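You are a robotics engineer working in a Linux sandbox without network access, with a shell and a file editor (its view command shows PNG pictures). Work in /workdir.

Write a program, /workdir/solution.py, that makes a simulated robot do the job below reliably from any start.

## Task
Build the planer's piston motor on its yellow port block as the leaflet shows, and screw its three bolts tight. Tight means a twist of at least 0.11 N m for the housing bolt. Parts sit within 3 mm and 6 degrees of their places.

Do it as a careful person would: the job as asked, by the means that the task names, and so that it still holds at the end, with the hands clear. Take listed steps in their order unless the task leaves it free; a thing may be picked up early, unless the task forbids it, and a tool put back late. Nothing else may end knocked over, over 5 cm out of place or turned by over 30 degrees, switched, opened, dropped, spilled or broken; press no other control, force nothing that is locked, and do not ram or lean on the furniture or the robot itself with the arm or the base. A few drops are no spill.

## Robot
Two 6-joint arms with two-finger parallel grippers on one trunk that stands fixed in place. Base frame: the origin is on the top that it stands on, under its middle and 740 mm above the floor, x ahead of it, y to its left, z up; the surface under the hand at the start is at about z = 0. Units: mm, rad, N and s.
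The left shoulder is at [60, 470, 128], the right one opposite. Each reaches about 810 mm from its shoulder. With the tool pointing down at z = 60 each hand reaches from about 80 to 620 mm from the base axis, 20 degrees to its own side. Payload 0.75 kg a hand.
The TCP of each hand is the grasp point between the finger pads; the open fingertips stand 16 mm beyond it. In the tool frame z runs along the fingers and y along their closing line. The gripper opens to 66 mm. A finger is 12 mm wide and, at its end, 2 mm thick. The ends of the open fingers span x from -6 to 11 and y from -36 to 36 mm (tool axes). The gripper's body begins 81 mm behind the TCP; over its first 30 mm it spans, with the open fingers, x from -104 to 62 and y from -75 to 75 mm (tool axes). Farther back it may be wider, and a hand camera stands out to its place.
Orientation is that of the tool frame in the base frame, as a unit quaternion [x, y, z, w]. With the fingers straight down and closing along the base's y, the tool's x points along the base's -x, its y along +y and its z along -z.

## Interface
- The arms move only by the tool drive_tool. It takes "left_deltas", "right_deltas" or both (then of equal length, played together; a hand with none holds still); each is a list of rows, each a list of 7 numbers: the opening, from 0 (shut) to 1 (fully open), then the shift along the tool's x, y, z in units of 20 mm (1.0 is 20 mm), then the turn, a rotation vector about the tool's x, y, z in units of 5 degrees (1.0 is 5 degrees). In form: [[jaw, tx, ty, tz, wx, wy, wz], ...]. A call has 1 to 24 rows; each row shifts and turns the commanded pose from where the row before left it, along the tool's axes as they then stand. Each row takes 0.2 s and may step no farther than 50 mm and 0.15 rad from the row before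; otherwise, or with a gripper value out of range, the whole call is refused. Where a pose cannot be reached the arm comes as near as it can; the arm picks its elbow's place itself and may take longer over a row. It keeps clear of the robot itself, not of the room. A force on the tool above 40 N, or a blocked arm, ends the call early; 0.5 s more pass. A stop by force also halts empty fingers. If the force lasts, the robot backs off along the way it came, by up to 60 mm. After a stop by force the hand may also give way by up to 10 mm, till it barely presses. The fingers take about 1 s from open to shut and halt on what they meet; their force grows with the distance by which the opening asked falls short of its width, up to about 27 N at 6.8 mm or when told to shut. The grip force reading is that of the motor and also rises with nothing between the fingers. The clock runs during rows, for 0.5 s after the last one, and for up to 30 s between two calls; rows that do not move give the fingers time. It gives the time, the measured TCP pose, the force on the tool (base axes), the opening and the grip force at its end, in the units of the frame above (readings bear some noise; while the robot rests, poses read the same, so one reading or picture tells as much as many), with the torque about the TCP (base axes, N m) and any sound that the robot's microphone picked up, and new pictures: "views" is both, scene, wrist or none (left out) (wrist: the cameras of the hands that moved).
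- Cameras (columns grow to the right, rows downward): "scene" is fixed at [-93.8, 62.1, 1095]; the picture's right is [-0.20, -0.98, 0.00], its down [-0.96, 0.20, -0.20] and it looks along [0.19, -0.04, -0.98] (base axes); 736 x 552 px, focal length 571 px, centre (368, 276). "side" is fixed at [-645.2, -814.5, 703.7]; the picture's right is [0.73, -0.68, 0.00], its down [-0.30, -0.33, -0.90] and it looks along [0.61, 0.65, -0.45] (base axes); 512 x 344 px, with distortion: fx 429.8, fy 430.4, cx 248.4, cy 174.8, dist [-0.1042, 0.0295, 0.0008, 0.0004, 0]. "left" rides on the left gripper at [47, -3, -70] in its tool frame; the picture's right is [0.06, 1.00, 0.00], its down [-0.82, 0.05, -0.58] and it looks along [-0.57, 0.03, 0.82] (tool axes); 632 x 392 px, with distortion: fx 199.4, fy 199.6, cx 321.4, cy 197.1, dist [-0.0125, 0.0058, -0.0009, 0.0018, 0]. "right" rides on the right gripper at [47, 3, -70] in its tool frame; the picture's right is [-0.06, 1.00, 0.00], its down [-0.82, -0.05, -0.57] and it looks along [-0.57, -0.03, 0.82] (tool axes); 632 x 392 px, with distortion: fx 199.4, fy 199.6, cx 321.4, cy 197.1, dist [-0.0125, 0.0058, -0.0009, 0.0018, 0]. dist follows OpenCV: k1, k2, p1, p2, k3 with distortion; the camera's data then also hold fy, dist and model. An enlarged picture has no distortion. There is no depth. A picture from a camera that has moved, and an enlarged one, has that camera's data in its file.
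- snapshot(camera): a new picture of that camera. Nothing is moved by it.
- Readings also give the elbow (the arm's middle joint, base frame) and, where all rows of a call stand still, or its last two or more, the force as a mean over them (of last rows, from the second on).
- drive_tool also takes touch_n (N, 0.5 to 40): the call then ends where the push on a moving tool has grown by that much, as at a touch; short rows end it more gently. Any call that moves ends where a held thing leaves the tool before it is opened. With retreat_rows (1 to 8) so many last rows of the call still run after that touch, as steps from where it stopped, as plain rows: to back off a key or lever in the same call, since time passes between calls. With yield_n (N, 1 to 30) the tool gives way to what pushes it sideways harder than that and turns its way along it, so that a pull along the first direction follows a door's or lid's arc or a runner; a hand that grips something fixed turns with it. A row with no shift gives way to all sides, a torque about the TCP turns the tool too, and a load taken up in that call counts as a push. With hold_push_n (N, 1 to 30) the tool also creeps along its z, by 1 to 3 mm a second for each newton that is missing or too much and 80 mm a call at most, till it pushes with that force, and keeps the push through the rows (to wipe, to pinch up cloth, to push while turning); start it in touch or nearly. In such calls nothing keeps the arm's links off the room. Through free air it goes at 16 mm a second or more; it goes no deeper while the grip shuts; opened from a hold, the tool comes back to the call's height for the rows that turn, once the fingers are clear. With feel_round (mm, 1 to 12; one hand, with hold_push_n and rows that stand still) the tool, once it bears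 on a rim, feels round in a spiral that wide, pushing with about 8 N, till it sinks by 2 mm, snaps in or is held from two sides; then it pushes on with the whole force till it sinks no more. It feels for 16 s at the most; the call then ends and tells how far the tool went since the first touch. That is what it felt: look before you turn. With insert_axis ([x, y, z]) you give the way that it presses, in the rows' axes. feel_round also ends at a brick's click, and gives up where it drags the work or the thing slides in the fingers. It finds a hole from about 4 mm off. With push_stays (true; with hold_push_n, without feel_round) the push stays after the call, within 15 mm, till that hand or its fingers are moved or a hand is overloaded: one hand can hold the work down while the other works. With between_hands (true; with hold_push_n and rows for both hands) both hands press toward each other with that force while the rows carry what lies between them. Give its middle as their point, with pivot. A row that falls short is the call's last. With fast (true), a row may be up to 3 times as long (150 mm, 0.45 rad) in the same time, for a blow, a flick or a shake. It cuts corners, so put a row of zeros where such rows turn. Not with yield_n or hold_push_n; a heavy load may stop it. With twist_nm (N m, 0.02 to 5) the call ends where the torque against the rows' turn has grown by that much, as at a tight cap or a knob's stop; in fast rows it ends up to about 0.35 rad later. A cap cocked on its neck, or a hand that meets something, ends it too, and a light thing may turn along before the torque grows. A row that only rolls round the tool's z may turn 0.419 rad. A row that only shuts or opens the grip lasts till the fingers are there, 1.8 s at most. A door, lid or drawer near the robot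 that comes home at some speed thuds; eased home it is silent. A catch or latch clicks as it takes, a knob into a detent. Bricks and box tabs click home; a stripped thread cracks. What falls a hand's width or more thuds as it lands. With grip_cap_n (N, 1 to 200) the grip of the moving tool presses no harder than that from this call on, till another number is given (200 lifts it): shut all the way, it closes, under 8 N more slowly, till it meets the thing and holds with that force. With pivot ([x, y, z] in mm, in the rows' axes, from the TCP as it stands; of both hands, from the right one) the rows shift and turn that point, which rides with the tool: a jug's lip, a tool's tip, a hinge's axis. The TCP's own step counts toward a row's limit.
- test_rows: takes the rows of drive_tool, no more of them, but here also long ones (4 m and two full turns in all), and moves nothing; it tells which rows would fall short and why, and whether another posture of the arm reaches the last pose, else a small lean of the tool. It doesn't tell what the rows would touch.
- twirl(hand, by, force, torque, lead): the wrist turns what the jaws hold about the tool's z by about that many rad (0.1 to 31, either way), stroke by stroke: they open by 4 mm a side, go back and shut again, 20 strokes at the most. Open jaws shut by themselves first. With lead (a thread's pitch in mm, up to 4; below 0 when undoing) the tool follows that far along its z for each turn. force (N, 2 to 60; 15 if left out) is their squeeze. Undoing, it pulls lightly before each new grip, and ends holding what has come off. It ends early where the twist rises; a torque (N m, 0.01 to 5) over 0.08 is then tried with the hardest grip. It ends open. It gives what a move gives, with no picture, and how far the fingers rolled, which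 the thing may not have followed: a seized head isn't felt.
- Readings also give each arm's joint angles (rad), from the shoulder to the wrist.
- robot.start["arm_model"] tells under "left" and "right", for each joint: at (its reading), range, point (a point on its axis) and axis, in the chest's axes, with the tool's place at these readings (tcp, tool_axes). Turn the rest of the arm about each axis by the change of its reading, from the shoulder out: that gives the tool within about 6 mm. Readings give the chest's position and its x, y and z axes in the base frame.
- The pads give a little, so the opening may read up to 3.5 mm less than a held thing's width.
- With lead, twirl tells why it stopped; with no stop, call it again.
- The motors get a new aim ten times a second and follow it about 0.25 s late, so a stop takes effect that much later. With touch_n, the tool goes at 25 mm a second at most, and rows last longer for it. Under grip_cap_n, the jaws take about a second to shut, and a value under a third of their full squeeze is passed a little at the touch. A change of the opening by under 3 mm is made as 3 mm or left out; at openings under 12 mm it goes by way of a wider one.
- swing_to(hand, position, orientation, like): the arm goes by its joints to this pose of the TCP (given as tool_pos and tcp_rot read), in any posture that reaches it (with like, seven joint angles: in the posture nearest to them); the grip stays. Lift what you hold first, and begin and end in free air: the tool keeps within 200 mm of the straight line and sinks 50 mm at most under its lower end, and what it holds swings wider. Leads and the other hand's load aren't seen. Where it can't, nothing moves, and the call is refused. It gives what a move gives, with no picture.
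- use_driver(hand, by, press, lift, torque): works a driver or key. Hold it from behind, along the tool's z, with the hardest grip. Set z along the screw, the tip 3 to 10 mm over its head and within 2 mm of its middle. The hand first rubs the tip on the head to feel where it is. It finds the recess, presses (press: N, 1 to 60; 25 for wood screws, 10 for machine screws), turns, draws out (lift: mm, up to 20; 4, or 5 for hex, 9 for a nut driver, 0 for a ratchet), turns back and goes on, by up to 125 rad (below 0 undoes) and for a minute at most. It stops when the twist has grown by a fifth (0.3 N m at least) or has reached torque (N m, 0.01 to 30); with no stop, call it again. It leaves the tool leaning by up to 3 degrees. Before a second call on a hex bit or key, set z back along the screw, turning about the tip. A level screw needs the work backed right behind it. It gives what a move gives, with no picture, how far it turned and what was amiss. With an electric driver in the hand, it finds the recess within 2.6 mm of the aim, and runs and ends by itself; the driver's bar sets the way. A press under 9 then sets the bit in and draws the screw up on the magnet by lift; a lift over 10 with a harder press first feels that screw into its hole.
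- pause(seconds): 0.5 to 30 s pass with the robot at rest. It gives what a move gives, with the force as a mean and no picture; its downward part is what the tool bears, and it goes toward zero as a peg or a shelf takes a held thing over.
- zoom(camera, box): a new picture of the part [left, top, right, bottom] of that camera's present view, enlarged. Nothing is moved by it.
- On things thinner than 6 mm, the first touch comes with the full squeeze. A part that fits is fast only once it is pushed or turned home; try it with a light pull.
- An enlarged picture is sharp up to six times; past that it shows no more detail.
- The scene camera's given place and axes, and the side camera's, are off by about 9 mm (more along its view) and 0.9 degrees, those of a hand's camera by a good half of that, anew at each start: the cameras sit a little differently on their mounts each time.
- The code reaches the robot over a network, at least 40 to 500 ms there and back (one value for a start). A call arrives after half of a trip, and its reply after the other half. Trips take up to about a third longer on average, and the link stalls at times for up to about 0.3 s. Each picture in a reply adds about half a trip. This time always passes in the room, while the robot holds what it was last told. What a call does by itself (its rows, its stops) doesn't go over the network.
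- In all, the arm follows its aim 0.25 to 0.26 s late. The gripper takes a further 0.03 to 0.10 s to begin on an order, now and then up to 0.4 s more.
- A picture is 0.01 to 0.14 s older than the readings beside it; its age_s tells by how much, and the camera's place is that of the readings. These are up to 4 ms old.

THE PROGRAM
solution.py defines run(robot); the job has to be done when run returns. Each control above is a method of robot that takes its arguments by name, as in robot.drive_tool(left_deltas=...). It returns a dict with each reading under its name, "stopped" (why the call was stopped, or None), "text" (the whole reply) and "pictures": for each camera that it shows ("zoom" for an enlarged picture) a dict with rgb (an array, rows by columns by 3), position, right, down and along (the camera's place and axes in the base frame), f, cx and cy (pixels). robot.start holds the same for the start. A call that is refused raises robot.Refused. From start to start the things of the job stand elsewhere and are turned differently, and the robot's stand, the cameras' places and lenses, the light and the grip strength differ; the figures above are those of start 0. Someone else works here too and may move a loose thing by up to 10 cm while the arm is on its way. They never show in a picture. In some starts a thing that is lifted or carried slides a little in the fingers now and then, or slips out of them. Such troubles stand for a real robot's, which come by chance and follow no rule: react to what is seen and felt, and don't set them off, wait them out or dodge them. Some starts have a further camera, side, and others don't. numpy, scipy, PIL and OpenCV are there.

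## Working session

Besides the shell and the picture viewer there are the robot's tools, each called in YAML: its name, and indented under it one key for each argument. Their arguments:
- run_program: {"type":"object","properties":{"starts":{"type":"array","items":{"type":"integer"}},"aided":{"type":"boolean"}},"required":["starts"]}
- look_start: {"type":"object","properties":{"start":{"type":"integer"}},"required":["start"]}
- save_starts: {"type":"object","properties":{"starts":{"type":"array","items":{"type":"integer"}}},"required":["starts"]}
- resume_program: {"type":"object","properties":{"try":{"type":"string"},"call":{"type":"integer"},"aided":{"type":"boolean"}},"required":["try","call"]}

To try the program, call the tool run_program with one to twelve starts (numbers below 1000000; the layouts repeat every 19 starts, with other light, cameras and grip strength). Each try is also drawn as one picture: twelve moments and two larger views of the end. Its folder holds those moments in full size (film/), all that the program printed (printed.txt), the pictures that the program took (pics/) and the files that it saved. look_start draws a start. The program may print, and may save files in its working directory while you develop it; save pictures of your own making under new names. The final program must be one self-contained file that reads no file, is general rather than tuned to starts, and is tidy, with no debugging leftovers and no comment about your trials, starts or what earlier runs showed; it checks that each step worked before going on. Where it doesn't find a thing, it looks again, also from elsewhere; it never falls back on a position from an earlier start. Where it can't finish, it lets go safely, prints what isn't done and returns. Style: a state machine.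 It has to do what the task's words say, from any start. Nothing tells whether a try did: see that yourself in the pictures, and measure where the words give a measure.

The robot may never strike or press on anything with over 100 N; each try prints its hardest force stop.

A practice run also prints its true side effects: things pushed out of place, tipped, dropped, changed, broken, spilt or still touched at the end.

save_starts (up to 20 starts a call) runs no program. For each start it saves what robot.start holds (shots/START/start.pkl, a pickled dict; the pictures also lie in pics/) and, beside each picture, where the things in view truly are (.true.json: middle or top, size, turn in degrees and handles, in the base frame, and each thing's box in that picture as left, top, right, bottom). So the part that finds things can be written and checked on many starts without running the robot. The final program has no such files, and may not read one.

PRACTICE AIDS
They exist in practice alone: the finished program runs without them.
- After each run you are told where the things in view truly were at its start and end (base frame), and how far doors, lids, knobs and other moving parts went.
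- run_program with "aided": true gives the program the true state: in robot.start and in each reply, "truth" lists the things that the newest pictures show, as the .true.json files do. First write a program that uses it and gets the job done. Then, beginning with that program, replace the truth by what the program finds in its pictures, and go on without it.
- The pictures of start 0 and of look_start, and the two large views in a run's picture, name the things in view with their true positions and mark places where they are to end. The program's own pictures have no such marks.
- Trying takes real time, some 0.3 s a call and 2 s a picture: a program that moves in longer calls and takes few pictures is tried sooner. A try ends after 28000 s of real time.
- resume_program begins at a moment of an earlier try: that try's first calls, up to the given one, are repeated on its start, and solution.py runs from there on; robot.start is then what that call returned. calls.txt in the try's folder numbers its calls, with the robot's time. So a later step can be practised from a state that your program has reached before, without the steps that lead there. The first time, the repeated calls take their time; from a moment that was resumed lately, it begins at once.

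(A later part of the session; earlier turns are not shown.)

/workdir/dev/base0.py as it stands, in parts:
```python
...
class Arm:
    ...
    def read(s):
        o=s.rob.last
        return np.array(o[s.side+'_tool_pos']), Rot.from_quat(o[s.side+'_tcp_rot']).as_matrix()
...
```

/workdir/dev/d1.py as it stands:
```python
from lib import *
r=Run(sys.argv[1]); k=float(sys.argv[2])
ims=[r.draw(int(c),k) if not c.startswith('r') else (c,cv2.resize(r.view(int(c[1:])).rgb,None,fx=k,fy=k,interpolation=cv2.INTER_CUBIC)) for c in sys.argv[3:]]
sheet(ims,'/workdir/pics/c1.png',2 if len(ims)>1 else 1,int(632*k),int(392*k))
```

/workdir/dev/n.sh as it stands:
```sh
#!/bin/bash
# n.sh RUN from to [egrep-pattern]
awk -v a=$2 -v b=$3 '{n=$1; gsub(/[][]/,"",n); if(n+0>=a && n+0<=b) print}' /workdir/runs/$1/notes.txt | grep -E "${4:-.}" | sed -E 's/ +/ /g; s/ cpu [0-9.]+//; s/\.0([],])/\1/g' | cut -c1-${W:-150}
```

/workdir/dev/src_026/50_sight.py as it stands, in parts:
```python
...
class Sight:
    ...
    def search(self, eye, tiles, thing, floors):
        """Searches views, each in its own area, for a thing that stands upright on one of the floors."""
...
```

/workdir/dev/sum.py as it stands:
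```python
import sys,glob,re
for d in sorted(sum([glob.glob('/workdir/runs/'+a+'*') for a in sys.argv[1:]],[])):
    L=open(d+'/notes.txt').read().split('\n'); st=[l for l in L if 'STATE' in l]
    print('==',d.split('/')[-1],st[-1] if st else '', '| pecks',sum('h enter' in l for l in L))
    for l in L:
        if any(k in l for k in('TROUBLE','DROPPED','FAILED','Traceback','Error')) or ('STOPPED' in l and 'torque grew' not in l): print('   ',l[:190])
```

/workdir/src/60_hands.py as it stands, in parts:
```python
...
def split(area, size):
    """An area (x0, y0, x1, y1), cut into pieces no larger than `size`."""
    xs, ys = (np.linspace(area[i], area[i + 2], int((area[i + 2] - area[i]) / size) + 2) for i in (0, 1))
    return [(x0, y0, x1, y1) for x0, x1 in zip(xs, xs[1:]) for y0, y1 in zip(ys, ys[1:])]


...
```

run_program:
  starts: [0,1,2,3,4,5,6,7]
  aided: true

```text
start 0: the program did not end by itself; ended at 31346 s after 13038 calls; force stops 3, the hardest at 77 N; side effects: none; picture: runs/028_start0/film.png
truly, at the start (base frame, mm): valve plate middle [75.0, 145.0, 16.0], turned -70.0 degrees; cylinder barrel middle [175.0, 179.0, 24.0], turned -86.0 degrees; ball guide middle [295.0, 129.0, 7.0], turned -108.0 degrees; piston retainer middle [75.0, 235.0, 15.0], turned -90.0 degrees; motor piston middle [59.0, -169.0, 29.0], turned -90.0 degrees; motor piston middle [59.0, -215.0, 29.0], turned -90.0 degrees; motor piston middle [59.0, -261.0, 29.0], turned -90.0 degrees; motor piston middle [105.0, -169.0, 29.0], turned -90.0 degrees; motor piston middle [105.0, -215.0, 29.0], turned -90.0 degrees; motor piston middle [105.0, -261.0, 29.0], turned -90.0 degrees; motor piston middle [151.0, -169.0, 29.0], turned -90.0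 degrees; motor piston middle [151.0, -215.0, 29.0], turned -90.0 degrees; motor piston middle [151.0, -261.0, 29.0], turned -90.0 degrees; drive shaft middle [250.0, -166.0, 58.0], turned -90.0 degrees; thrust plate middle [75.0, 325.0, 16.0], turned -90.0 degrees; motor housing middle [210.0, 320.0, 49.0], turned -80.0 degrees
truly, at the end (base frame, mm): valve plate middle [210.0, 0.0, 51.0], turned -90.0 degrees; cylinder barrel middle [210.0, 0.0, 77.0], turned -90.0 degrees; ball guide middle [210.0, -1.0, 100.0], turned -90.0 degrees; piston retainer middle [210.0, 0.0, 103.0], turned -90.0 degrees; motor piston middle [59.0, -112.0, 7.0], turned -90.0 degrees; motor piston middle [227.0, 14.0, 85.0], turned -107.0 degrees; motor piston middle [176.0, -75.0, 16.0], turned 153.0 degrees; motor piston middle [190.0, -7.0, 85.0], turned -99.0 degrees; motor piston middle [190.0, 7.0, 85.0], turned -102.0 degrees; motor piston middle [112.0, -256.0, 25.0], turned -63.0 degrees; motor piston middle [217.0, -114.0, 6.0], turned 119.0 degrees; motor piston middle [227.0, -130.0, 6.0], turned -45.0 degrees; motor piston middle [134.0, -219.0, 25.0], turned -122.0 degrees; drive shaft middle [250.0, -166.0, 58.0], turned -90.0 degrees; thrust plate middle [74.0, 314.0, 16.0], turned -94.0 degrees; motor housing middle [210.0, 320.0, 49.0], turned -80.0 degrees
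Trouble: rehearsed drop
Trouble: the piston is not where it should be
Trouble: the piston is not where it should be
Trouble: the piston is not where it should be
Trouble: the piston is not where it should be
Trouble: the piston is not where it should be
Trouble: the piston is not where it should be
Trouble: the piston is not where it should be
Trouble: the piston is not where it should be
Trouble: rehearsed drop
Trouble: the piston is not where it should be
Trouble: the piston is not where it should be
Trouble: the piston is not where it should be
Trouble: the piston is not where it should be
Trouble: the piston is not where it should be
Trouble: the piston is not where it should be
Trouble: the piston is not where it should be
Trouble: the piston is not where it should be
Trouble: rehearsed drop
Trouble: the piston is not where it should be
Trouble: stopped in row 3 (left hand): the force on the tool passed its limit at 63 N (the readings are from after the stop); the commanded pose is now the measured one
Trouble: stopped in row 5 (left hand): the force on the tool passed its limit at 75 N (the readings are from after the stop); the commanded pose is now the measured one
Trouble: stopped in row 5 (left hand): the force on the tool passed its limit at 77 N (the readings are from after the stop); the commanded pose is now the measured one
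Trouble: the fingers missed
Trouble: the fingers missed
Trouble: the fingers missed
Trouble: the fingers missed
Trouble: rehearsed drop
Trouble: rehearsed drop
Trouble: the piston is not where it should be
Trouble: the piston is not where it should be
Trouble: the piston is not where it should be
Trouble: the piston is not where it should be
Trouble: the piston is not where it should be
Trouble: the piston is not where it should be
Trouble: the piston is not where it should be
Trouble: the piston is not where it should be
Trouble: rehearsed drop
Trouble: the piston is not where it should be
Trouble: the piston is not where it should be
Trouble: the piston is not where it should be
Trouble: the piston is not where it should be
Trouble: the piston is not where it should be
Trouble: the piston is not where it should be
Trouble: the piston is not where it should be
Trouble: the piston is not where it should be
Trouble: rehearsed drop

start 1: the program ran to its end; ended at 14635 s after 6871 calls; force stops 14, the hardest at 59 N; side effects: none; picture: runs/028_start1/film.png
truly, at the start (base frame, mm): valve plate middle [75.0, 145.0, 16.0], turned -70.0 degrees; cylinder barrel middle [180.0, 167.0, 24.0], turned -102.0 degrees; ball guide middle [262.0, 170.0, 7.0], turned -65.0 degrees; piston retainer middle [75.0, 235.0, 15.0], turned -90.0 degrees; motor piston middle [59.0, -169.0, 29.0], turned -90.0 degrees; motor piston middle [59.0, -215.0, 29.0], turned -90.0 degrees; motor piston middle [59.0, -261.0, 29.0], turned -90.0 degrees; motor piston middle [105.0, -169.0, 29.0], turned -90.0 degrees; motor piston middle [105.0, -215.0, 29.0], turned -90.0 degrees; motor piston middle [105.0, -261.0, 29.0], turned -90.0 degrees; motor piston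 middle [151.0, -169.0, 29.0], turned -90.0 degrees; motor piston middle [151.0, -215.0, 29.0], turned -90.0 degrees; motor piston middle [151.0, -261.0, 29.0], turned -90.0 degrees; drive shaft middle [250.0, -166.0, 58.0], turned -90.0 degrees; thrust plate middle [75.0, 325.0, 16.0], turned -90.0 degrees; motor housing middle [226.0, 285.0, 49.0], turned -89.0 degrees
truly, at the end (base frame, mm): cylinder barrel middle [210.0, 0.0, 77.0], turned -91.0 degrees; ball guide middle [209.0, 0.0, 100.0], turned -80.0 degrees; piston retainer middle [210.0, 0.0, 103.0], turned -51.0 degrees; motor piston middle [114.0, -68.0, 7.0], turned -154.0 degrees; motor piston middle [227.0, 14.0, 85.0], turned -107.0 degrees; motor piston middle [231.0, 0.0, 85.0], turned -109.0 degrees; motor piston middle [199.0, 19.0, 85.0], turned -107.0 degrees; motor piston middle [93.0, -202.0, 24.0], turned -138.0 degrees; motor piston middle [189.0, -7.0, 85.0], turned -82.0 degrees; motor piston middle [112.0, -96.0, 7.0], turned 60.0 degrees; motor piston middle [213.0, -21.0, 85.0], turned -93.0 degrees; motor piston middle [199.0, -18.0, 85.0], turned -75.0 degrees; drive shaft middle [210.0, 0.0, 108.0], turned -88.0 degrees; thrust plate middle [125.0, 197.0, 4.0], turned -80.0 degrees; motor housing middle [225.0, 290.0, 49.0], turned -85.0 degrees; housing bolt middle [250.0, -212.0, 54.0], turned -91.0 degrees
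sed drop
Trouble: the piston is not where it should be
Trouble: the piston is not where it should be
Trouble: the piston is not where it should be
Trouble: stopped in row 4 (left hand): the force on the tool passed its limit at 45 N (the readings are from after the stop); the commanded pose is now the measured one
Trouble: stopped in row 4 (left hand): the force on the tool passed its limit at 54 N (the readings are from after the stop); the commanded pose is now the measured one
Trouble: stopped in row 4 (left hand): the force on the tool passed its limit at 59 N (the readings are from after the stop); the commanded pose is now the measured one
Trouble: stopped in row 4 (left hand): the force on the tool passed its limit at 41 N (the readings are from after the stop); the commanded pose is now the measured one
Trouble: stopped in row 4 (left hand): the force on the tool passed its limit at 42 N (the readings are from after the stop); the commanded pose is now the measured one
Trouble: rehearsed drop
Trouble: stopped in row 4 (left hand): the force on the tool passed its limit at 56 N (the readings are from after the stop); the commanded pose is now the measured one
Trouble: stopped in row 4 (left hand): the force on the tool passed its limit at 48 N (the readings are from after the stop); the commanded pose is now the measured one
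Trouble: stopped in row 4 (left hand): the force on the tool passed its limit at 54 N (the readings are from after the stop); the commanded pose is now the measured one
Trouble: stopped in row 4 (left hand): the force on the tool passed its limit at 50 N (the readings are from after the stop); the commanded pose is now the measured one
Trouble: stopped in row 4 (left hand): the force on the tool passed its limit at 56 N (the readings are from after the stop); the commanded pose is now the measured one
Trouble: stopped in row 4 (left hand): the force on the tool passed its limit at 58 N (the readings are from after the stop); the commanded pose is now the measured one
Trouble: stopped in row 4 (left hand): the force on the tool passed its limit at 56 N (the readings are from after the stop); the commanded pose is now the measured one
Trouble: stopped in row 5 (left hand): the force on the tool passed its limit at 56 N (the readings are from after the stop); the commanded pose is now the measured one
Not fitted: thrust plate, motor housing, housing bolt, housing bolt, housing bolt
Bolts not tight: 3
calls 6871 wall 14102 cpu 3046

start 2: the program ran to its end; ended at 3181 s after 1656 calls; force stops 0; side effects: none; picture: runs/028_start2/film.png
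truly, at the start (base frame, mm): valve plate middle [75.0, 145.0, 16.0], turned -70.0 degrees; cylinder barrel middle [161.0, 146.0, 24.0], turned -96.0 degrees; ball guide middle [236.0, 163.0, 7.0], turned -112.0 degrees; piston retainer middle [75.0, 235.0, 15.0], turned -90.0 degrees; motor piston middle [59.0, -169.0, 29.0], turned -90.0 degrees; motor piston middle [59.0, -215.0, 29.0], turned -90.0 degrees; motor piston middle [59.0, -261.0, 29.0], turned -90.0 degrees; motor piston middle [105.0, -169.0, 29.0], turned -90.0 degrees; motor piston middle [105.0, -215.0, 29.0], turned -90.0 degrees; motor piston middle [105.0, -261.0, 29.0], turned -90.0 degrees; motor piston middle [151.0, -169.0, 29.0], turned -90.0 degrees; motor piston middle [151.0, -215.0, 29.0], turned -90.0 degrees; motor piston middle [151.0, -261.0, 29.0], turned -90.0 degrees; drive shaft middle [250.0, -166.0, 58.0], turned -90.0 degrees; thrust plate middle [75.0, 325.0, 16.0], turned -90.0 degrees; motor housing middle [286.0, 265.0, 49.0], turned -102.0 degrees
truly, at the end (base frame, mm): valve plate middle [210.0, 0.0, 51.0], turned -90.0 degrees; cylinder barrel middle [210.0, 0.0, 77.0], turned -92.0 degrees; ball guide middle [210.0, 0.0, 100.0], turned -42.0 degrees; piston retainer middle [210.0, 0.0, 103.0], turned -52.0 degrees; motor piston middle [199.0, -18.0, 85.0], turned -107.0 degrees; motor piston middle [213.0, -21.0, 85.0], turned -117.0 degrees; motor piston middle [226.0, -14.0, 85.0], turned -120.0 degrees; motor piston middle [200.0, 19.0, 85.0], turned -107.0 degrees; motor piston middle [190.0, 8.0, 85.0], turned -101.0 degrees; motor piston middle [190.0, -6.0, 85.0], turned -105.0 degrees; motor piston middle [231.0, 0.0, 85.0], turned -106.0 degrees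; motor piston middle [227.0, 14.0, 85.0], turned -85.0 degrees; motor piston middle [215.0, 21.0, 85.0], turned -76.0 degrees; drive shaft middle [210.0, 0.0, 108.0], turned -134.0 degrees; thrust plate middle [211.0, 1.0, 112.0], turned -70.0 degrees; motor housing middle [219.0, 0.0, 93.0], turned -91.0 degrees
Trouble: stopped in row 13 (left hand): the held thing left the tool; the commanded pose is now the measured one
Trouble: rehearsed drop
Trouble: rehearsed drop
Trouble: rehearsed drop
Trouble: the housing bolt is not where it should be
Trouble: the housing bolt is not where it should be
Trouble: the housing bolt is not where it should be
Trouble: the housing bolt is not where it should be
Trouble: the housing bolt is not where it should be
Trouble: the housing bolt is not where it should be
Trouble: the housing bolt is not where it should be
Trouble: the housing bolt is not where it should be
Trouble: rehearsed drop
Trouble: stopped in row 7 (right hand): the held thing left the tool; the commanded pose is now the measured one
Trouble: the housing bolt is not where it should be
Trouble: the housing bolt is not where it should be
Trouble: the housing bolt is not where it should be
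Trouble: the housing bolt is not where it should be
Trouble: the housing bolt is not where it should be
Trouble: the housing bolt is not where it should be
Trouble: the housing bolt is not where it should be
Bolts not tight: 1
calls 1656 wall 4191 cpu 610

start 3: the program ran to its end; ended at 6564 s after 2683 calls; force stops 0; side effects: none; picture: runs/028_start3/film.png
truly, at the start (base frame, mm): valve plate middle [75.0, 145.0, 16.0], turned -70.0 degrees; cylinder barrel middle [174.0, 146.0, 24.0], turned -76.0 degrees; ball guide middle [307.0, 158.0, 7.0], turned -117.0 degrees; piston retainer middle [75.0, 235.0, 15.0], turned -90.0 degrees; motor piston middle [59.0, -169.0, 29.0], turned -90.0 degrees; motor piston middle [59.0, -215.0, 29.0], turned -90.0 degrees; motor piston middle [59.0, -261.0, 29.0], turned -90.0 degrees; motor piston middle [105.0, -169.0, 29.0], turned -90.0 degrees; motor piston middle [105.0, -215.0, 29.0], turned -90.0 degrees; motor piston middle [105.0, -261.0, 29.0], turned -90.0 degrees; motor piston middle [151.0, -169.0, 29.0], turned -90.0 degrees; motor piston middle [151.0, -215.0, 29.0], turned -90.0 degrees; motor piston middle [151.0, -261.0, 29.0], turned -90.0 degrees; drive shaft middle [250.0, -166.0, 58.0], turned -90.0 degrees; thrust plate middle [75.0, 325.0, 16.0], turned -90.0 degrees; motor housing middle [290.0, 276.0, 49.0], turned -80.0 degrees
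truly, at the end (base frame, mm): valve plate middle [210.0, 0.0, 51.0], turned -90.0 degrees; cylinder barrel middle [210.0, 0.0, 77.0], turned -90.0 degrees; ball guide middle [210.0, 0.0, 100.0], turned -10.0 degrees; piston retainer middle [210.0, 0.0, 103.0], turned -90.0 degrees; motor piston middle [214.0, 22.0, 85.0], turned -111.0 degrees; motor piston middle [227.0, 14.0, 85.0], turned -109.0 degrees; motor piston middle [232.0, 1.0, 85.0], turned -107.0 degrees; motor piston middle [190.0, -7.0, 85.0], turned -104.0 degrees; motor piston middle [97.0, -200.0, 24.0], turned -143.0 degrees; motor piston middle [199.0, 19.0, 85.0], turned -95.0 degrees; motor piston middle [227.0, -13.0, 85.0], turned -96.0 degrees; motor piston middle [214.0, -21.0, 85.0], turned -93.0 degrees; motor piston middle [242.0, -280.0, 40.0], turned -55.0 degrees; drive shaft middle [396.0, -220.0, 10.0], turned 173.0 degrees; thrust plate middle [75.0, 325.0, 16.0], turned -90.0 degrees; motor housing middle [290.0, 276.0, 49.0], turned -80.0 degrees
Trouble: rehearsed drop
Trouble: the piston is not where it should be
Trouble: the piston is not where it should be
Trouble: the piston is not where it should be
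Trouble: the piston is not where it should be
Trouble: the piston is not where it should be
Trouble: the piston is not where it should be
Trouble: the piston is not where it should be
Trouble: the piston is not where it should be
Trouble: rehearsed drop
Trouble: the piston is not where it should be
Trouble: the piston is not where it should be
Trouble: the piston is not where it should be
Trouble: the piston is not where it should be
Trouble: the piston is not where it should be
Trouble: the piston is not where it should be
Trouble: the piston is not where it should be
Trouble: the piston cannot be taken as it lies
Trouble: rehearsed drop
Trouble: the place for the drive shaft is not seen
Trouble: the place for the drive shaft is not seen
Trouble: the place for the drive shaft is not seen
Trouble: the place for the drive shaft is not seen
Trouble: the place for the drive shaft is not seen
Trouble: the place for the drive shaft is not seen
Trouble: the place for the drive shaft is not seen
Trouble: the place for the drive shaft is not seen
Not fitted: drive shaft, thrust plate, motor housing, housing bolt, housing bolt, housing bolt
Bolts not tight: 3
calls 2683 wall 6448 cpu 1102

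start 4: the program ran to its end; ended at 19965 s after 8717 calls; force stops 3, the hardest at 58 N; side effects: none; picture: runs/028_start4/film.png
truly, at the start (base frame, mm): valve plate middle [75.0, 145.0, 16.0], turned -70.0 degrees; cylinder barrel middle [165.0, 177.0, 24.0], turned -84.0 degrees; ball guide middle [237.0, 138.0, 7.0], turned -82.0 degrees; piston retainer middle [75.0, 235.0, 15.0], turned -90.0 degrees; motor piston middle [59.0, -169.0, 29.0], turned -90.0 degrees; motor piston middle [59.0, -215.0, 29.0], turned -90.0 degrees; motor piston middle [59.0, -261.0, 29.0], turned -90.0 degrees; motor piston middle [105.0, -169.0, 29.0], turned -90.0 degrees; motor piston middle [105.0, -215.0, 29.0], turned -90.0 degrees; motor piston middle [105.0, -261.0, 29.0], turned -90.0 degrees; motor piston middle [151.0, -169.0, 29.0], turned -90.0 degrees; motor piston middle [151.0, -215.0, 29.0], turned -90.0 degrees; motor piston middle [151.0, -261.0, 29.0], turned -90.0 degrees; drive shaft middle [250.0, -166.0, 58.0], turned -90.0 degrees; thrust plate middle [75.0, 325.0, 16.0], turned -90.0 degrees; motor housing middle [255.0, 313.0, 49.0], turned -98.0 degrees
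truly, at the end (base frame, mm): valve plate middle [210.0, 0.0, 51.0], turned -90.0 degrees; cylinder barrel middle [210.0, 0.0, 77.0], turned -90.0 degrees; ball guide middle [210.0, 0.0, 100.0], turned -81.0 degrees; piston retainer middle [210.0, 0.0, 103.0], turned -91.0 degrees; motor piston middle [46.0, -29.0, 6.0], turned 164.0 degrees; motor piston middle [-14.0, -220.0, 7.0], turned -87.0 degrees; motor piston middle [231.0, -92.0, 6.0], turned 85.0 degrees; motor piston middle [227.0, 13.0, 85.0], turned -38.0 degrees; motor piston middle [190.0, 7.0, 85.0], turned -93.0 degrees; motor piston middle [199.0, 18.0, 85.0], turned -92.0 degrees; motor piston middle [227.0, -15.0, 85.0], turned -121.0 degrees; motor piston middle [214.0, -22.0, 85.0], turned -76.0 degrees; motor piston middle [207.0, -151.0, 7.0], turned -71.0 degrees; drive shaft middle [252.0, -162.0, 57.0], turned -90.0 degrees; thrust plate middle [75.0, 325.0, 16.0], turned -90.0 degrees; motor housing middle [255.0, 313.0, 49.0], turned -98.0 degrees
Trouble: rehearsed drop
Trouble: stopped in row 6 (right hand): the force on the tool passed its limit at 58 N (the readings are from after the stop); the commanded pose is now the measured one
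Trouble: the piston is not where it should be
Trouble: the piston is not where it should be
Trouble: the piston is not where it should be
Trouble: the piston is not where it should be
Trouble: the piston is not where it should be
Trouble: the piston is not where it should be
Trouble: the piston is not where it should be
Trouble: rehearsed drop
Trouble: the fingers missed
Trouble: rehearsed drop
Trouble: the piston is not where it should be
Trouble: stopped in row 4 (right hand): the force on the tool passed its limit at 43 N (the readings are from after the stop); the commanded pose is now the measured one
Trouble: stopped in row 5 (right hand): the force on the tool passed its limit at 40 N (the readings are from after the stop); the commanded pose is now the measured one
Trouble: the fingers missed
Trouble: the fingers missed
Trouble: the piston is not where it should be
Trouble: the piston is not where it should be
Trouble: the piston is not where it should be
Trouble: rehearsed drop
Trouble: the piston is not where it should be
Trouble: the piston is not where it should be
Trouble: the piston is not where it should be
Trouble: the piston is not where it should be
Trouble: the hand does not get there
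Trouble: the piston is not where it should be
Trouble: the fingers missed
Trouble: the piston is not where it should be
Trouble: the piston is not where it should be
Trouble: rehearsed drop
Trouble: the piston is not where it should be
Trouble: the fingers missed
Trouble: the fingers missed
Trouble: the fingers missed
Trouble: the piston is not where it should be
Trouble: the fingers missed
Trouble: the fingers missed
Trouble: the fingers missed
Trouble: rehearsed drop
Trouble: the drive shaft is not where it should be
Trouble: the drive shaft is nowhere to be seen
Not fitted: drive shaft, thrust plate, motor housing, housing bolt, housing bolt, housing bolt
Bolts not tight: 3
calls 8717 wall 18238 cpu 4059

start 5: the program ran to its end; ended at 19941 s after 9122 calls; force stops 2, the hardest at 48 N; side effects: none; picture: runs/028_start5/film.png
truly, at the start (base frame, mm): valve plate middle [75.0, 145.0, 16.0], turned -70.0 degrees; cylinder barrel middle [192.0, 155.0, 24.0], turned -79.0 degrees; ball guide middle [280.0, 202.0, 7.0], turned -82.0 degrees; piston retainer middle [75.0, 235.0, 15.0], turned -90.0 degrees; motor piston middle [59.0, -169.0, 29.0], turned -90.0 degrees; motor piston middle [59.0, -215.0, 29.0], turned -90.0 degrees; motor piston middle [59.0, -261.0, 29.0], turned -90.0 degrees; motor piston middle [105.0, -169.0, 29.0], turned -90.0 degrees; motor piston middle [105.0, -215.0, 29.0], turned -90.0 degrees; motor piston middle [105.0, -261.0, 29.0], turned -90.0 degrees; motor piston middle [151.0, -169.0, 29.0], turned -90.0 degrees; motor piston middle [151.0, -215.0, 29.0], turned -90.0 degrees; motor piston middle [151.0, -261.0, 29.0], turned -90.0 degrees; drive shaft middle [250.0, -166.0, 58.0], turned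 -90.0 degrees; thrust plate middle [75.0, 325.0, 16.0], turned -90.0 degrees; motor housing middle [301.0, 310.0, 49.0], turned -55.0 degrees
truly, at the end (base frame, mm): valve plate middle [210.0, 0.0, 51.0], turned -90.0 degrees; cylinder barrel middle [210.0, 0.0, 77.0], turned -89.0 degrees; ball guide middle [211.0, -1.0, 100.0], turned -172.0 degrees; piston retainer middle [210.0, 0.0, 103.0], turned -90.0 degrees; motor piston middle [200.0, -19.0, 85.0], turned -108.0 degrees; motor piston middle [67.0, -193.0, 24.0], turned 162.0 degrees; motor piston middle [41.0, -348.0, 6.0], turned 44.0 degrees; motor piston middle [214.0, 21.0, 85.0], turned -112.0 degrees; motor piston middle [190.0, 7.0, 85.0], turned -96.0 degrees; motor piston middle [190.0, -8.0, 85.0], turned -94.0 degrees; motor piston middle [232.0, 0.0, 85.0], turned -92.0 degrees; motor piston middle [227.0, 14.0, 85.0], turned -92.0 degrees; motor piston middle [150.0, -243.0, 24.0], turned 174.0 degrees; drive shaft middle [210.0, 0.0, 108.0], turned -87.0 degrees; thrust plate middle [211.0, 0.0, 112.0], turned -60.0 degrees; motor housing middle [219.0, 0.0, 93.0], turned -91.0 degrees
Trouble: rehearsed drop
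Trouble: rehearsed drop
Trouble: rehearsed drop
Trouble: rehearsed drop
Trouble: the piston retainer is not seen in the fingers
Trouble: stopped in row 3 (left hand): the force on the tool passed its limit at 40 N (the readings are from after the stop); the commanded pose is now the measured one
Trouble: rehearsed drop
Trouble: the piston is not where it should be
Trouble: the piston is not where it should be
Trouble: the piston is not where it should be
Trouble: stopped in row 6 (right hand): the force on the tool passed its limit at 48 N (the readings are from after the stop); the commanded pose is now the measured one
Trouble: the piston is held up
Trouble: the piston is held up
Trouble: the piston is held up
Trouble: a pose is out of reach
Trouble: rehearsed drop
Trouble: the piston is not where it should be
Trouble: the piston is not where it should be
Trouble: the piston is not where it should be
Trouble: the piston is not where it should be
Trouble: the piston is not where it should be
Trouble: the piston is not where it should be
Trouble: the piston is not where it should be
Trouble: the piston is not where it should be
Trouble: rehearsed drop
Trouble: the piston is not where it should be
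Trouble: the piston is not where it should be
Trouble: the piston is not where it should be
Trouble: the hand does not get there
Trouble: the piston is not where it should be
Trouble: the hand does not get there
Trouble: the piston is not where it should be
Trouble: the piston is not where it should be
Trouble: rehearsed drop
Trouble: the motor housing is not where it should be
Bolts not tight: 3
calls 9122 wall 18930 cpu 4304

start 6: the program ran to its end; ended at 1885 s after 989 calls; force stops 5, the hardest at 48 N; side effects: none; picture: runs/028_start6/film.png
truly, at the start (base frame, mm): valve plate middle [75.0, 145.0, 16.0], turned -70.0 degrees; cylinder barrel middle [185.0, 140.0, 24.0], turned -82.0 degrees; ball guide middle [183.0, 206.0, 7.0], turned -90.0 degrees; piston retainer middle [75.0, 235.0, 15.0], turned -90.0 degrees; motor piston middle [59.0, -169.0, 29.0], turned -90.0 degrees; motor piston middle [59.0, -215.0, 29.0], turned -90.0 degrees; motor piston middle [59.0, -261.0, 29.0], turned -90.0 degrees; motor piston middle [105.0, -169.0, 29.0], turned -90.0 degrees; motor piston middle [105.0, -215.0, 29.0], turned -90.0 degrees; motor piston middle [105.0, -261.0, 29.0], turned -90.0 degrees; motor piston middle [151.0, -169.0, 29.0], turned -90.0 degrees; motor piston middle [151.0, -215.0, 29.0], turned -90.0 degrees; motor piston middle [151.0, -261.0, 29.0], turned -90.0 degrees; drive shaft middle [250.0, -166.0, 58.0], turned -90.0 degrees; thrust plate middle [75.0, 325.0, 16.0], turned -90.0 degrees; motor housing middle [276.0, 256.0, 49.0], turned -86.0 degrees
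truly, at the end (base frame, mm): valve plate middle [210.0, 0.0, 51.0], turned -90.0 degrees; cylinder barrel middle [210.0, 0.0, 77.0], turned -90.0 degrees; ball guide middle [210.0, 0.0, 100.0], turned -152.0 degrees; piston retainer middle [210.0, 0.0, 103.0], turned -50.0 degrees; motor piston middle [214.0, 21.0, 85.0], turned -112.0 degrees; motor piston middle [226.0, 14.0, 85.0], turned -105.0 degrees; motor piston middle [232.0, -1.0, 85.0], turned -109.0 degrees; motor piston middle [190.0, -8.0, 85.0], turned -103.0 degrees; motor piston middle [190.0, 7.0, 85.0], turned -101.0 degrees; motor piston middle [199.0, 19.0, 85.0], turned -94.0 degrees; motor piston middle [226.0, -14.0, 85.0], turned -97.0 degrees; motor piston middle [214.0, -22.0, 85.0], turned -94.0 degrees; motor piston middle [199.0, -19.0, 85.0], turned -90.0 degrees; drive shaft middle [292.0, -97.0, 10.0], turned -9.0 degrees; thrust plate middle [75.0, 325.0, 16.0], turned -90.0 degrees; motor housing middle [276.0, 256.0, 49.0], turned -86.0 degrees
Trouble: rehearsed drop
Trouble: stopped in row 4 (right hand): the force on the tool passed its limit at 44 N (the readings are from after the stop); the commanded pose is now the measured one
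Trouble: the hand does not get there
Trouble: stopped in row 4 (right hand): the force on the tool passed its limit at 43 N (the readings are from after the stop); the commanded pose is now the measured one
Trouble: stopped in row 4 (right hand): the force on the tool passed its limit at 45 N (the readings are from after the stop); the commanded pose is now the measured one
Trouble: stopped in row 5 (right hand): the force on the tool passed its limit at 41 N (the readings are from after the stop); the commanded pose is now the measured one
Trouble: the hand does not get there
Trouble: stopped in row 4 (right hand): the force on the tool passed its limit at 48 N (the readings are from after the stop); the commanded pose is now the measured one
Trouble: the hand does not get there
Not fitted: drive shaft, thrust plate, motor housing, housing bolt, housing bolt, housing bolt
Bolts not tight: 3
calls 989 wall 2372 cpu 333

start 7: the program ran to its end; ended at 14220 s after 6582 calls; force stops 2, the hardest at 60 N; side effects: none; picture: runs/028_start7/film.png
truly, at the start (base frame, mm): valve plate middle [75.0, 145.0, 16.0], turned -70.0 degrees; cylinder barrel middle [194.0, 166.0, 24.0], turned -78.0 degrees; ball guide middle [263.0, 166.0, 7.0], turned -84.0 degrees; piston retainer middle [75.0, 235.0, 15.0], turned -90.0 degrees; motor piston middle [59.0, -169.0, 29.0], turned -90.0 degrees; motor piston middle [59.0, -215.0, 29.0], turned -90.0 degrees; motor piston middle [59.0, -261.0, 29.0], turned -90.0 degrees; motor piston middle [105.0, -169.0, 29.0], turned -90.0 degrees; motor piston middle [105.0, -215.0, 29.0], turned -90.0 degrees; motor piston middle [105.0, -261.0, 29.0], turned -90.0 degrees; motor piston middle [151.0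, -169.0, 29.0], turned -90.0 degrees; motor piston middle [151.0, -215.0, 29.0], turned -90.0 degrees; motor piston middle [151.0, -261.0, 29.0], turned -90.0 degrees; drive shaft middle [250.0, -166.0, 58.0], turned -90.0 degrees; thrust plate middle [75.0, 325.0, 16.0], turned -90.0 degrees; motor housing middle [314.0, 314.0, 49.0], turned -95.0 degrees
truly, at the end (base frame, mm): valve plate middle [210.0, 0.0, 51.0], turned -90.0 degrees; cylinder barrel middle [210.0, 0.0, 77.0], turned -90.0 degrees; ball guide middle [210.0, 0.0, 100.0], turned -61.0 degrees; piston retainer middle [210.0, 0.0, 103.0], turned -90.0 degrees; motor piston middle [214.0, 21.0, 85.0], turned -110.0 degrees; motor piston middle [221.0, -144.0, 6.0], turned 152.0 degrees; motor piston middle [30.0, -356.0, 6.0], turned -70.0 degrees; motor piston middle [190.0, -8.0, 85.0], turned -92.0 degrees; motor piston middle [124.0, -79.0, 7.0], turned 28.0 degrees; motor piston middle [199.0, 19.0, 85.0], turned -94.0 degrees; motor piston middle [227.0, -14.0, 85.0], turned -118.0 degrees; motor piston middle [157.0, -105.0, 12.0], turned -180.0 degrees; motor piston middle [199.0, -19.0, 85.0], turned -75.0 degrees; drive shaft middle [250.0, -162.0, 57.0], turned -82.0 degrees; thrust plate middle [75.0, 325.0, 16.0], turned -90.0 degrees; motor housing middle [314.0, 314.0, 49.0], turned -95.0 degrees
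Trouble: rehearsed drop
Trouble: the piston is not where it should be
Trouble: stopped in row 6 (right hand): the force on the tool passed its limit at 60 N (the readings are from after the stop); the commanded pose is now the measured one
Trouble: the piston is not where it should be
Trouble: stopped in row 6 (right hand): the force on the tool passed its limit at 56 N (the readings are from after the stop); the commanded pose is now the measured one
Trouble: stopped in row 8 (left hand): the arm was blocked (hand on the robot's body); the commanded pose is now the measured one
Trouble: the piston is nowhere to be seen
Trouble: rehearsed drop
Trouble: the piston is not where it should be
Trouble: the piston is not where it should be
Trouble: the piston is nowhere to be seen
Trouble: rehearsed drop
Trouble: the piston is not where it should be
Trouble: the piston is not where it should be
Trouble: the piston is not where it should be
Trouble: the piston is not where it should be
Trouble: the piston is not where it should be
Trouble: the piston is not where it should be
Trouble: the piston is not where it should be
Trouble: the piston is not where it should be
Trouble: rehearsed drop
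Trouble: the piston is nowhere to be seen
Trouble: rehearsed drop
Trouble: the drive shaft is not where it should be
Trouble: the drive shaft is nowhere to be seen
Not fitted: drive shaft, thrust plate, motor housing, housing bolt, housing bolt, housing bolt
Bolts not tight: 3
calls 6582 wall 13621 cpu 3151
```

```bash
cd /workdir; du -sh runs; df -h . | tail -1; ls runs/028_start0 | head -5; ls runs/028_start0/pics | wc -l; python3 dev/sum.py 028_start3 | cut -c1-110 | head -14; dev/n.sh 028_start3 255 300 "DROP|truth motor piston|STATE|fit piston|mv" | head -70
```

```text
9.2G	runs
/dev/vda        252G   11G   71G  14% /
calls.txt
film
film.png
log.pkl
notes.txt
10202
== 028_start3 [2681] STATE finish drive shaft 6 t=6557 | pecks 18
    [314] DROPPED piston row 3 of 22 [ 110.39 -199.46  185.8 ]
    [314] TROUBLE fit piston 11 Trouble('rehearsed drop')
    [581] TROUBLE fetch piston 11 Trouble('the piston is not where it should be')
    [628] TROUBLE fetch piston 11 Trouble('the piston is not where it should be')
    [675] TROUBLE fetch piston 11 Trouble('the piston is not where it should be')
    [724] TROUBLE fetch piston 11 Trouble('the piston is not where it should be')
    [804] TROUBLE fetch piston 11 Trouble('the piston is not where it should be')
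    [884] TROUBLE fetch piston 11 Trouble('the piston is not where it should be')
    [1309] TROUBLE fetch piston 11 Trouble('the piston is not where it should be')
    [1384] TROUBLE fetch piston 11 Trouble('the piston is not where it should be')
    [1384] FAILED piston 11
    [1428] DROPPED piston row 6 of 21 [ 166.91 -172.44  184.79]
    [1428] TROUBLE fit piston 9 Trouble('rehearsed drop')
[255] mv r n 5 dq [ 0 2 -120 0 118 1] mm [-0.7 -0.5 0.1] tcp [213.8 22.2 163.6] contact
[255] STATE check piston 13 t=563
[256] fit piston retainer f 689 sup 0.56 mer 0.56 d [0.02 0.02 0.1 ] [0.04 0.04 0.3 ] chi 0.9
[256] fit piston f 689 sup 0.80 mer 0.79 d [ 0.17 0.37 -1.23] [-0.05 0.03 -0. ] chi 0.6
[256] STATE fetch piston 12 t=563
[258] mv r n 20 dq [ 91 -1035 1406 -9 -378 -1] mm [ 1.4 -0. -2.2] tcp [ 107.2 -260. 141. ] 
[259] fit piston tray f 683 sup 0.61 mer 0.61 d [ 0.99 0.95 -0.48] [-0.15 -0.03 -0.19] chi 1.2
[259] fit piston f 683 sup 0.69 mer 0.69 d [-0. 0.59 -0.98] [0.17 0.01 0. ] chi 1.0
[260] mv r n 5 dq [ 4 104 142 1 -242 6] mm [-0.5 -0.1 -1.2] tcp [ 105.3 -259.8 78.7] 
[261] fit piston f 690 sup 0.64 mer 0.64 d [ 0.35 0.42 -0.47] [-0.32 0.18 -0.01] chi 0.9
[262] mv r n 1 dq [ 0 0 14 -4 -26 7] mm [-0. 0.9 0.8] tcp [ 105.7 -259. 76.2] 
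[263] mv r n 2 dq [ -1 34 21 0 -45 -4] mm [ 0.9 -0.4 0.4] tcp [ 106.7 -260. 64.1] 
[264] fit piston f 690 sup 0.59 mer 0.58 d [ 0.44 0.21 -0.08] [-0.24 0.15 -0.06] chi 1.6
[265] mv r n 1 dq [ 0 0 5 3 -10 0] mm [-0.6 0.8 0.7] tcp [ 105.3 -259. 63.5] 
[266] truth motor piston [[105, -261, 29], -90, 1]
[267] fit piston f 690 sup 0.63 mer 0.60 d [ 1.2 -0.01 0.01] [-0.29 -1.27 0.17] chi 2.9
[267] fit piston f 690 sup 0.62 mer 0.59 d [ 1.2 -0.01 -0. ] [-0.3 -1.27 0.76] chi 2.8
[268] truth motor piston [[105, -261, 67], -90, 1]
[268] mv r n 5 dq [ 0 -82 -86 -1 168 1] mm [-0.8 -1.2 -2. ] tcp [ 104.5 -260.2 101.3] contact
[268] STATE fit piston 12 t=589
[269] truth motor piston [[200, 20, 146], -90, 0]
[270] truth motor piston [[200, 20, 145], -91, 0]
[270] mv r n 21 dq [ -74 951 -1505 18 553 -64] mm [-2.3 1.3 -1.9] tcp [197.4 21.7 183.2] 
[271] truth motor piston [[200, 21, 143], -91, 1]
[271] fit piston f 464 sup 0.47 mer 0.47 d [0.07 0.68 0.02] [ 0.86 -0.21 -0.02] chi 0.8
[271] fit piston f 464 sup 0.48 mer 0.47 d [0.07 0.69 0.11] [ 0.92 -0.22 -0.18] chi 0.3
[271] fit piston retainer f 464 sup 0.60 mer 0.59 d [0.02 0.05 0.45] [0.12 0.04 0.23] chi 1.0
[272] truth motor piston [[199, 17, 138], -91, 0]
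[272] mv r n 2 dq [ 0 -7 40 0 -23 -6] mm [ 0.1 -0.3 2. ] tcp [199.9 20.3 171.2] 
[273] truth motor piston [[199, 17, 132], -91, 0]
[273] mv r n 1 dq [ 0 0 12 0 -11 0] mm [ 0.2 -0.6 -2.9] tcp [200.1 19.8 164.8] 
[274] truth motor piston [[199, 16, 133], -91, 0]
[274] mv r n 1 dq [ 0 0 -10 1 7 0] mm [ 0. -0.7 -1.8] tcp [200. 19.6 165.9] 
[275] truth motor piston [[198, 18, 137], -91, 0]
[275] mv r n 1 dq [ 0 0 -6 1 2 0] mm [-0.6 0.7 1.3] tcp [199.4 21. 169. ] 
[276] truth motor piston [[199, 17, 136], -91, 0]
[276] mv r n 1 dq [ 0 0 4 -4 -1 0] mm [-0. -0.2 1.7] tcp [199.9 20.2 169.4] 
[277] truth motor piston [[199, 19, 135], -91, 0]
[277] mv r n 1 dq [ 0 0 6 0 -6 0] mm [0.5 0.8 0.4] tcp [200.4 21.1 168.1] 
[278] truth motor piston [[200, 18, 135], -91, 0]
[278] mv r n 1 dq [0 0 0 0 4 0] mm [ 0.5 0.3 -0. ] tcp [200.7 20.5 168.1] 
[279] mv r n 1 dq [0 0 0 3 2 0] mm [ 0.2 -0.5 -0. ] tcp [200.3 19.8 168.1] 
[280] fit piston f 467 sup 0.46 mer 0.45 d [-0.41 -0.86 0.12] [-1.03 0.57 -0.06] chi 1.2
[280] fit piston f 467 sup 0.46 mer 0.46 d [-0.41 -0.86 0.06] [-1.07 0.58 -0.15] chi 0.7
[280] fit piston retainer f 467 sup 0.59 mer 0.58 d [ 0.12 0.18 -0.94] [0.12 0.07 0.2 ] chi 1.7
[281] truth motor piston [[200, 18, 134], -91, 1]
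[281] mv r n 1 dq [ 4 -14 30 -7 -34 0] mm [ 1.2 -0.5 0.4] tcp [200.8 19.8 168.1] 
[282] truth motor piston [[199, 19, 134], -91, 1]
[282] mv r n 1 dq [0 0 0 5 0 0] mm [-0.6 0.8 -0.2] tcp [199.2 20.9 168. ] 
[283] truth motor piston [[198, 19, 134], -91, 1]
[283] mv r n 1 dq [ 0 0 0 -3 3 0] mm [-0.5 0.2 0.2] tcp [199.1 20.5 168.1] 
[284] mv r n 1 dq [ 0 0 0 -3 0 0] mm [-0.6 0.3 0.3] tcp [199. 20.6 168.4] 
[285] truth motor piston [[199, 18, 134], -91, 1]
[285] mv r n 1 dq [ 0 0 0 -3 1 0] mm [-0.5 0.1 -0.3] tcp [199.1 20.3 168.1] 
[286] mv r n 1 dq [ 0 0 0 -3 0 0] mm [-0.4 0.3 0.4] tcp [199.2 20.4 168.5] 
[287] truth motor piston [[214, 21, 85], -112, 1]
[287] truth motor piston [[227, 14, 85], -109, 1]
[287] truth motor piston [[232, 0, 85], -109, 0]
[287] truth motor piston [[198, 17, 127], -90, 1]
[287] mv r n 4 dq [ 1 1 31 -4 -29 -2] mm [-0.9 -0.6 3. ] tcp [198.7 19.7 161.6] contact
[288] truth motor piston [[199, 19, 123], -91, 1]
[288] mv r n 2 dq [ -2 3 12 0 -18 2] mm [-0.5 0.1 1.2] tcp [199.3 20.7 157.5] contact
[289] truth motor piston [[199, 18, 122], -91, 1]
[289] mv r n 1 dq [ 0 0 6 -2 -5 0] mm [-0.1 -0.2 0.2] tcp [199.5 20.3 156.1] 
[290] fit piston f 451 sup 0.41 mer 0.40 d [ 0.06 0.92 -0.3 ] [ 1. -0.07 0.02] chi 1.0
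[290] fit piston f 451 sup 0.42 mer 0.41 d [ 0.04 1.1 -0.26] [ 1.26 -0.04 0.1 ] chi 0.7
[290] fit piston retainer f 451 sup 0.56 mer 0.55 d [-0.13 0.33 -0.38] [ 0.08 0.04 -0.21] chi 1.8
[291] truth motor piston [[199, 18, 123], -91, 0]
[291] mv r n 1 dq [ 0 19 -32 -2 30 0] mm [ 0. -0.6 1.1] tcp [200.1 20.1 157.2] 
[292] truth motor piston [[200, 19, 123], -91, 0]
```

```bash
cd /workdir; cat > dev/falls.py <<'E'
import sys,glob,re
for d in sorted(sum([glob.glob('/workdir/runs/'+a+'*') for a in sys.argv[1:]],[])):
    L=open(d+'/notes.txt').read().split('\n'); out=[]
    for i,l in enumerate(L):
        if 'DROPPED' in l or ('TROUBLE' in l and 'left the tool' in l):
            c=int(l[1:l.index(']')]); name=l.split('DROPPED ')[1].split(' row')[0] if 'DROPPED' in l else re.search(r'TROUBLE \w+ ([a-z ]+) \d',l).group(1)
            tr=[x for x in L[max(0,i-14):i+25] if 'truth' in x and name in x and (name!='piston' or 'motor' in x) and ', 85.0]' not in x and ', 29.0]' not in x]
            tr=[x for x in tr if abs(int(x[1:x.index(']')])-c)<6]
            end=next((x for x in L[i:] if 'FAILED' in x or 'PLACED' in x),'')
            print(d[-7:],c,name,tr[-1].split(name)[-1].replace('.0','') if tr else '?','->',end[:14])
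E
python3 dev/falls.py 028
```

```text
_start0 177 piston  [[179, -76, 16], 170, 88] -> [1138] FAILED 
_start0 1189 piston  [[59, -112, 7], -90, 89] -> [4295] FAILED 
_start0 4313 piston  [[112, -256, 25], -63, 89] -> [5588] FAILED 
_start0 5639 piston  [[105, -169, 68], -90, 1] -> [5686] PLACED 
_start0 5701 piston  [[134, -219, 25], -122, 89] -> [8019] FAILED 
_start0 8042 piston  [[226, -128, 7], -39, 89] -> [12402] FAILED
_start0 12420 piston  [[217, -114, 6], 119, 89] -> 
_start1 68 valve plate  [[75, 144, 16], -71, 0] -> [125] PLACED v
_start1 92 valve plate  [[76, 143, 16], -71, 0] -> [125] PLACED v
_start1 140 cylinder barrel  [[266, 237, 24], -72, 0] -> [201] PLACED c
_start1 279 ball guide  [[376, 201, 7], -90, 0] -> [328] PLACED b
_start1 343 piston retainer  [[150, 103, 10], -91, 15] -> [393] PLACED p
_start1 409 piston ? -> [452] PLACED p
_start1 491 piston  [[97, -77, 7], 26, 89] -> [1457] FAILED 
_start1 1476 piston  [[196, -206, 7], -87, 89] -> [1661] PLACED 
_start1 3290 piston  [[93, -202, 24], -138, 88] -> [4387] FAILED 
_start1 4405 piston  [[105, -169, 67], -90, 0] -> [4445] PLACED 
_start1 4517 piston  [[112, -96, 7], 60, 89] -> [6623] FAILED 
_start1 6710 thrust plate  [[125, 197, 4], -80, 3] -> [6868] FAILED 
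_start2 141 piston retainer  [[146, 83, 12], -28, 20] -> [191] PLACED p
_start2 491 drive shaft  [[176, -98, 10], -87, 92] -> [650] PLACED d
_start2 755 housing bolt ? -> [800] PLACED h
_start2 814 housing bolt ? -> [874] PLACED h
_start2 1326 housing bolt ? -> [1654] FAILED 
_start2 1390 housing bolt ? -> [1654] FAILED 
_start3 314 piston  [[97, -200, 24], -143, 88] -> [1384] FAILED 
_start3 1428 piston  [[242, -280, 40], -55, 90] -> [2477] FAILED 
_start3 2557 drive shaft  [[396, -218, 10], 171, 92] -> [2675] FAILED 
_start4 175 piston  [[231, -92, 6], 85, 89] -> [2217] FAILED 
_start4 2236 piston  [[-14, -220, 7], -87, 89] -> [3399] PLACED 
_start4 3416 piston  [[46, -29, 6], 164, 89] -> [4079] FAILED 
_start4 4099 piston  [[104, -260, 68], -90, 0] -> [4141] PLACED 
_start4 6438 piston  [[207, -151, 7], -71, 89] -> [8112] FAILED 
_start4 8158 piston  [[182, -98, 25], -112, 0] -> [8243] PLACED 
_start5 68 valve plate  [[74, 142, 16], -71, 0] -> [116] PLACED v
_start5 132 cylinder barrel  [[193, 153, 24], -79, 0] -> [181] PLACED c
_start5 201 ball guide  [[213, 95, 13], 170, 28] -> [248] PLACED b
_start5 263 piston retainer  [[131, 135, 2], -90, 0] -> [437] PLACED p
_start5 522 piston  [[151, -243, 24], 174, 88] -> [2051] FAILED 
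_start5 2189 piston  [[67, -193, 24], 162, 90] -> [5080] FAILED 
_start5 5098 piston  [[41, -348, 6], 44, 89] -> [8820] FAILED 
_start5 8913 thrust plate  [[75, 321, 16], -89, 0] -> [8968] PLACED 
_start6 545 drive shaft  [[292, -97, 10], -9, 92] -> [986] FAILED d
_start7 163 piston  [[30, -356, 6], -70, 89] -> [1493] FAILED 
_start7 1507 piston  [[221, -144, 6], 152, 89] -> [2548] FAILED 
_start7 2632 piston  [[124, -79, 7], 28, 89] -> [5020] FAILED 
_start7 5097 piston  [[157, -105, 12], -180, 75] -> [5984] FAILED 
_start7 6001 piston  [[151, -169, 67], -90, 0] -> [6040] PLACED 
```

```bash
cd /workdir; dev/n.sh 028_start3 314 352 "STATE|fit piston  |mv" | awk '{print}' | cut -c1-120 | head -60
```

```text
[314] STATE recover piston 11 t=682
[316] mv r n 1 dq [ 0 -3 -14 0 17 0] mm [-0.5 -1. -1.2] tcp [ 110. -200.1 190.1] contact
[316] STATE find piston 11 t=685
[318] mv r n 14 dq [ -104 -25 185 -1 -195 -1278] mm [-0.3 -1.1 -0.4] tcp [ 133.8 -220.3 144.6] 
[320] fit piston f 690 sup 0.04 mer 0.04 d [-0.67 -0.72 0.21] [-1.44 -0.42 0.07] chi 0.4
[323] mv r n 24 dq [ 201 -4 11 8 -29 2401] mm [-0.7 -0.3 -1.5] tcp [ 80.8 -209.7 143.4] 
[325] fit piston f 690 sup 0.06 mer 0.03 d [-1.22 5.16 1.37] [-13.33 -4.13 -0.24] chi 3.0
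[327] mv r n 13 dq [ -102 -121 -198 -5 308 -1202] mm [-0.7 -0.2 1. ] tcp [ 103.2 -235.6 236. ] 
[329] fit piston f 366 sup 0.87 mer 0.87 d [ 0.23 -0.07 -0.24] [ 0.7 -1.82 28.85] chi 1.1
[329] fit piston f 366 sup 0.90 mer 0.90 d [ 0.46 -0.38 -0.21] [-1.58 -1.26 30.73] chi 1.1
[329] fit piston f 366 sup 0.92 mer 0.91 d [3.38 2.06 0.01] [ 1.22 -6.35 28.93] chi 1.8
[329] fit piston f 366 sup 0.88 mer 0.88 d [-0.88 -0.42 -0.12] [ 0.2 2.25 -31.38] chi 1.2
[329] fit piston f 366 sup 0.31 mer 0.31 d [-1.19 0.04 -0.18] [-0.42 2.27 2.25] chi 0.4
[329] fit piston f 366 sup 0.34 mer 0.32 d [ 1.36 -2.66 -3.4 ] [ -6.09 -5.64 -18.72] chi 1.9
[329] fit piston f 366 sup 0.35 mer 0.35 d [-0.3 1.14 -0.07] [ 2.38 1.22 -2.63] chi 0.5
[329] fit piston f 366 sup 0.43 mer 0.38 d [2.54 6.93 4.53] [10.17 -5.45 17.02] chi 3.4
[329] fit piston f 366 sup 0.31 mer 0.31 d [-3.24 -0.63 0.75] [-1.17 2.69 -7.08] chi 0.9
[329] fit piston f 366 sup 0.28 mer 0.28 d [-1.19 0.29 0.83] [0.55 1.43 5.24] chi 0.5
[329] fit piston f 366 sup 0.26 mer 0.25 d [-1.68 3.48 1.02] [ 8.8 2.97 -5.58] chi 1.6
[329] fit piston f 366 sup 0.39 mer 0.32 d [-1.28 -0.95 12.93] [-0.36 -3.91 -2.31] chi 4.4
[331] mv r n 14 dq [ 87 57 277 -3 -338 -1212] mm [ 0.2 -1.6 -0.3] tcp [ 84.6 -230.6 144.6] 
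[333] fit piston f 690 sup 0.24 mer 0.24 d [ 1.56 -0.85 -0.78] [-1.99 5.49 6.44] chi 1.3
[336] mv r n 25 dq [ 224 1 10 2 -30 2429] mm [-0.3 -0.1 -0.1] tcp [ 30.6 -229.7 144.9] 
[338] fit piston f 690 sup 0.17 mer 0.16 d [-2.01 -0.93 -1.46] [-0.65 -6.05 4.89] chi 1.5
[341] mv r n 29 dq [ -213 149 -124 -5 -35 -2401] mm [-0.2 -1.2 -1.4] tcp [ 85.9 -186.3 143.6] 
[343] fit piston f 690 sup 0.08 mer 0.07 d [ 1.03 -0.52 0.26] [3.94 0.65 3.42] chi 0.9
[343] fit piston f 690 sup 0.22 mer 0.18 d [-3.51 -1.81 -5.35] [ 4.3 8.87 19.52] chi 2.8
[343] fit piston f 690 sup 0.25 mer 0.20 d [ 2.17 -1.85 11.3 ] [ 0.54 -2.57 4.39] chi 3.8
[346] mv r n 24 dq [ 186 -4 8 5 -30 2385] mm [ 0.5 0.6 -0.3] tcp [ 33.1 -184.7 144.7] 
[348] fit piston f 691 sup 0.11 mer 0.11 d [-1.82 -0.41 -0.72] [-0.69 -0.03 8.39] chi 0.7
[348] fit piston f 691 sup 0.29 mer 0.27 d [-7.11 -1.71 -4.59] [ 2.41 10.8 -10.71] chi 2.7
[348] fit piston f 691 sup 0.24 mer 0.20 d [-5.3 -5.86 -5.95] [ -8.21 13.65 -17.28] chi 3.5
[351] mv r n 26 dq [ -243 -313 273 -4 34 -2433] mm [ 0.3 0.3 -0.5] tcp [ 89.2 -276.3 144.5] 
```

```bash
cd /workdir/dev; python3 d1.py 028_start3 1.3 329 333 r338 r343
```

```text
(no output)
```

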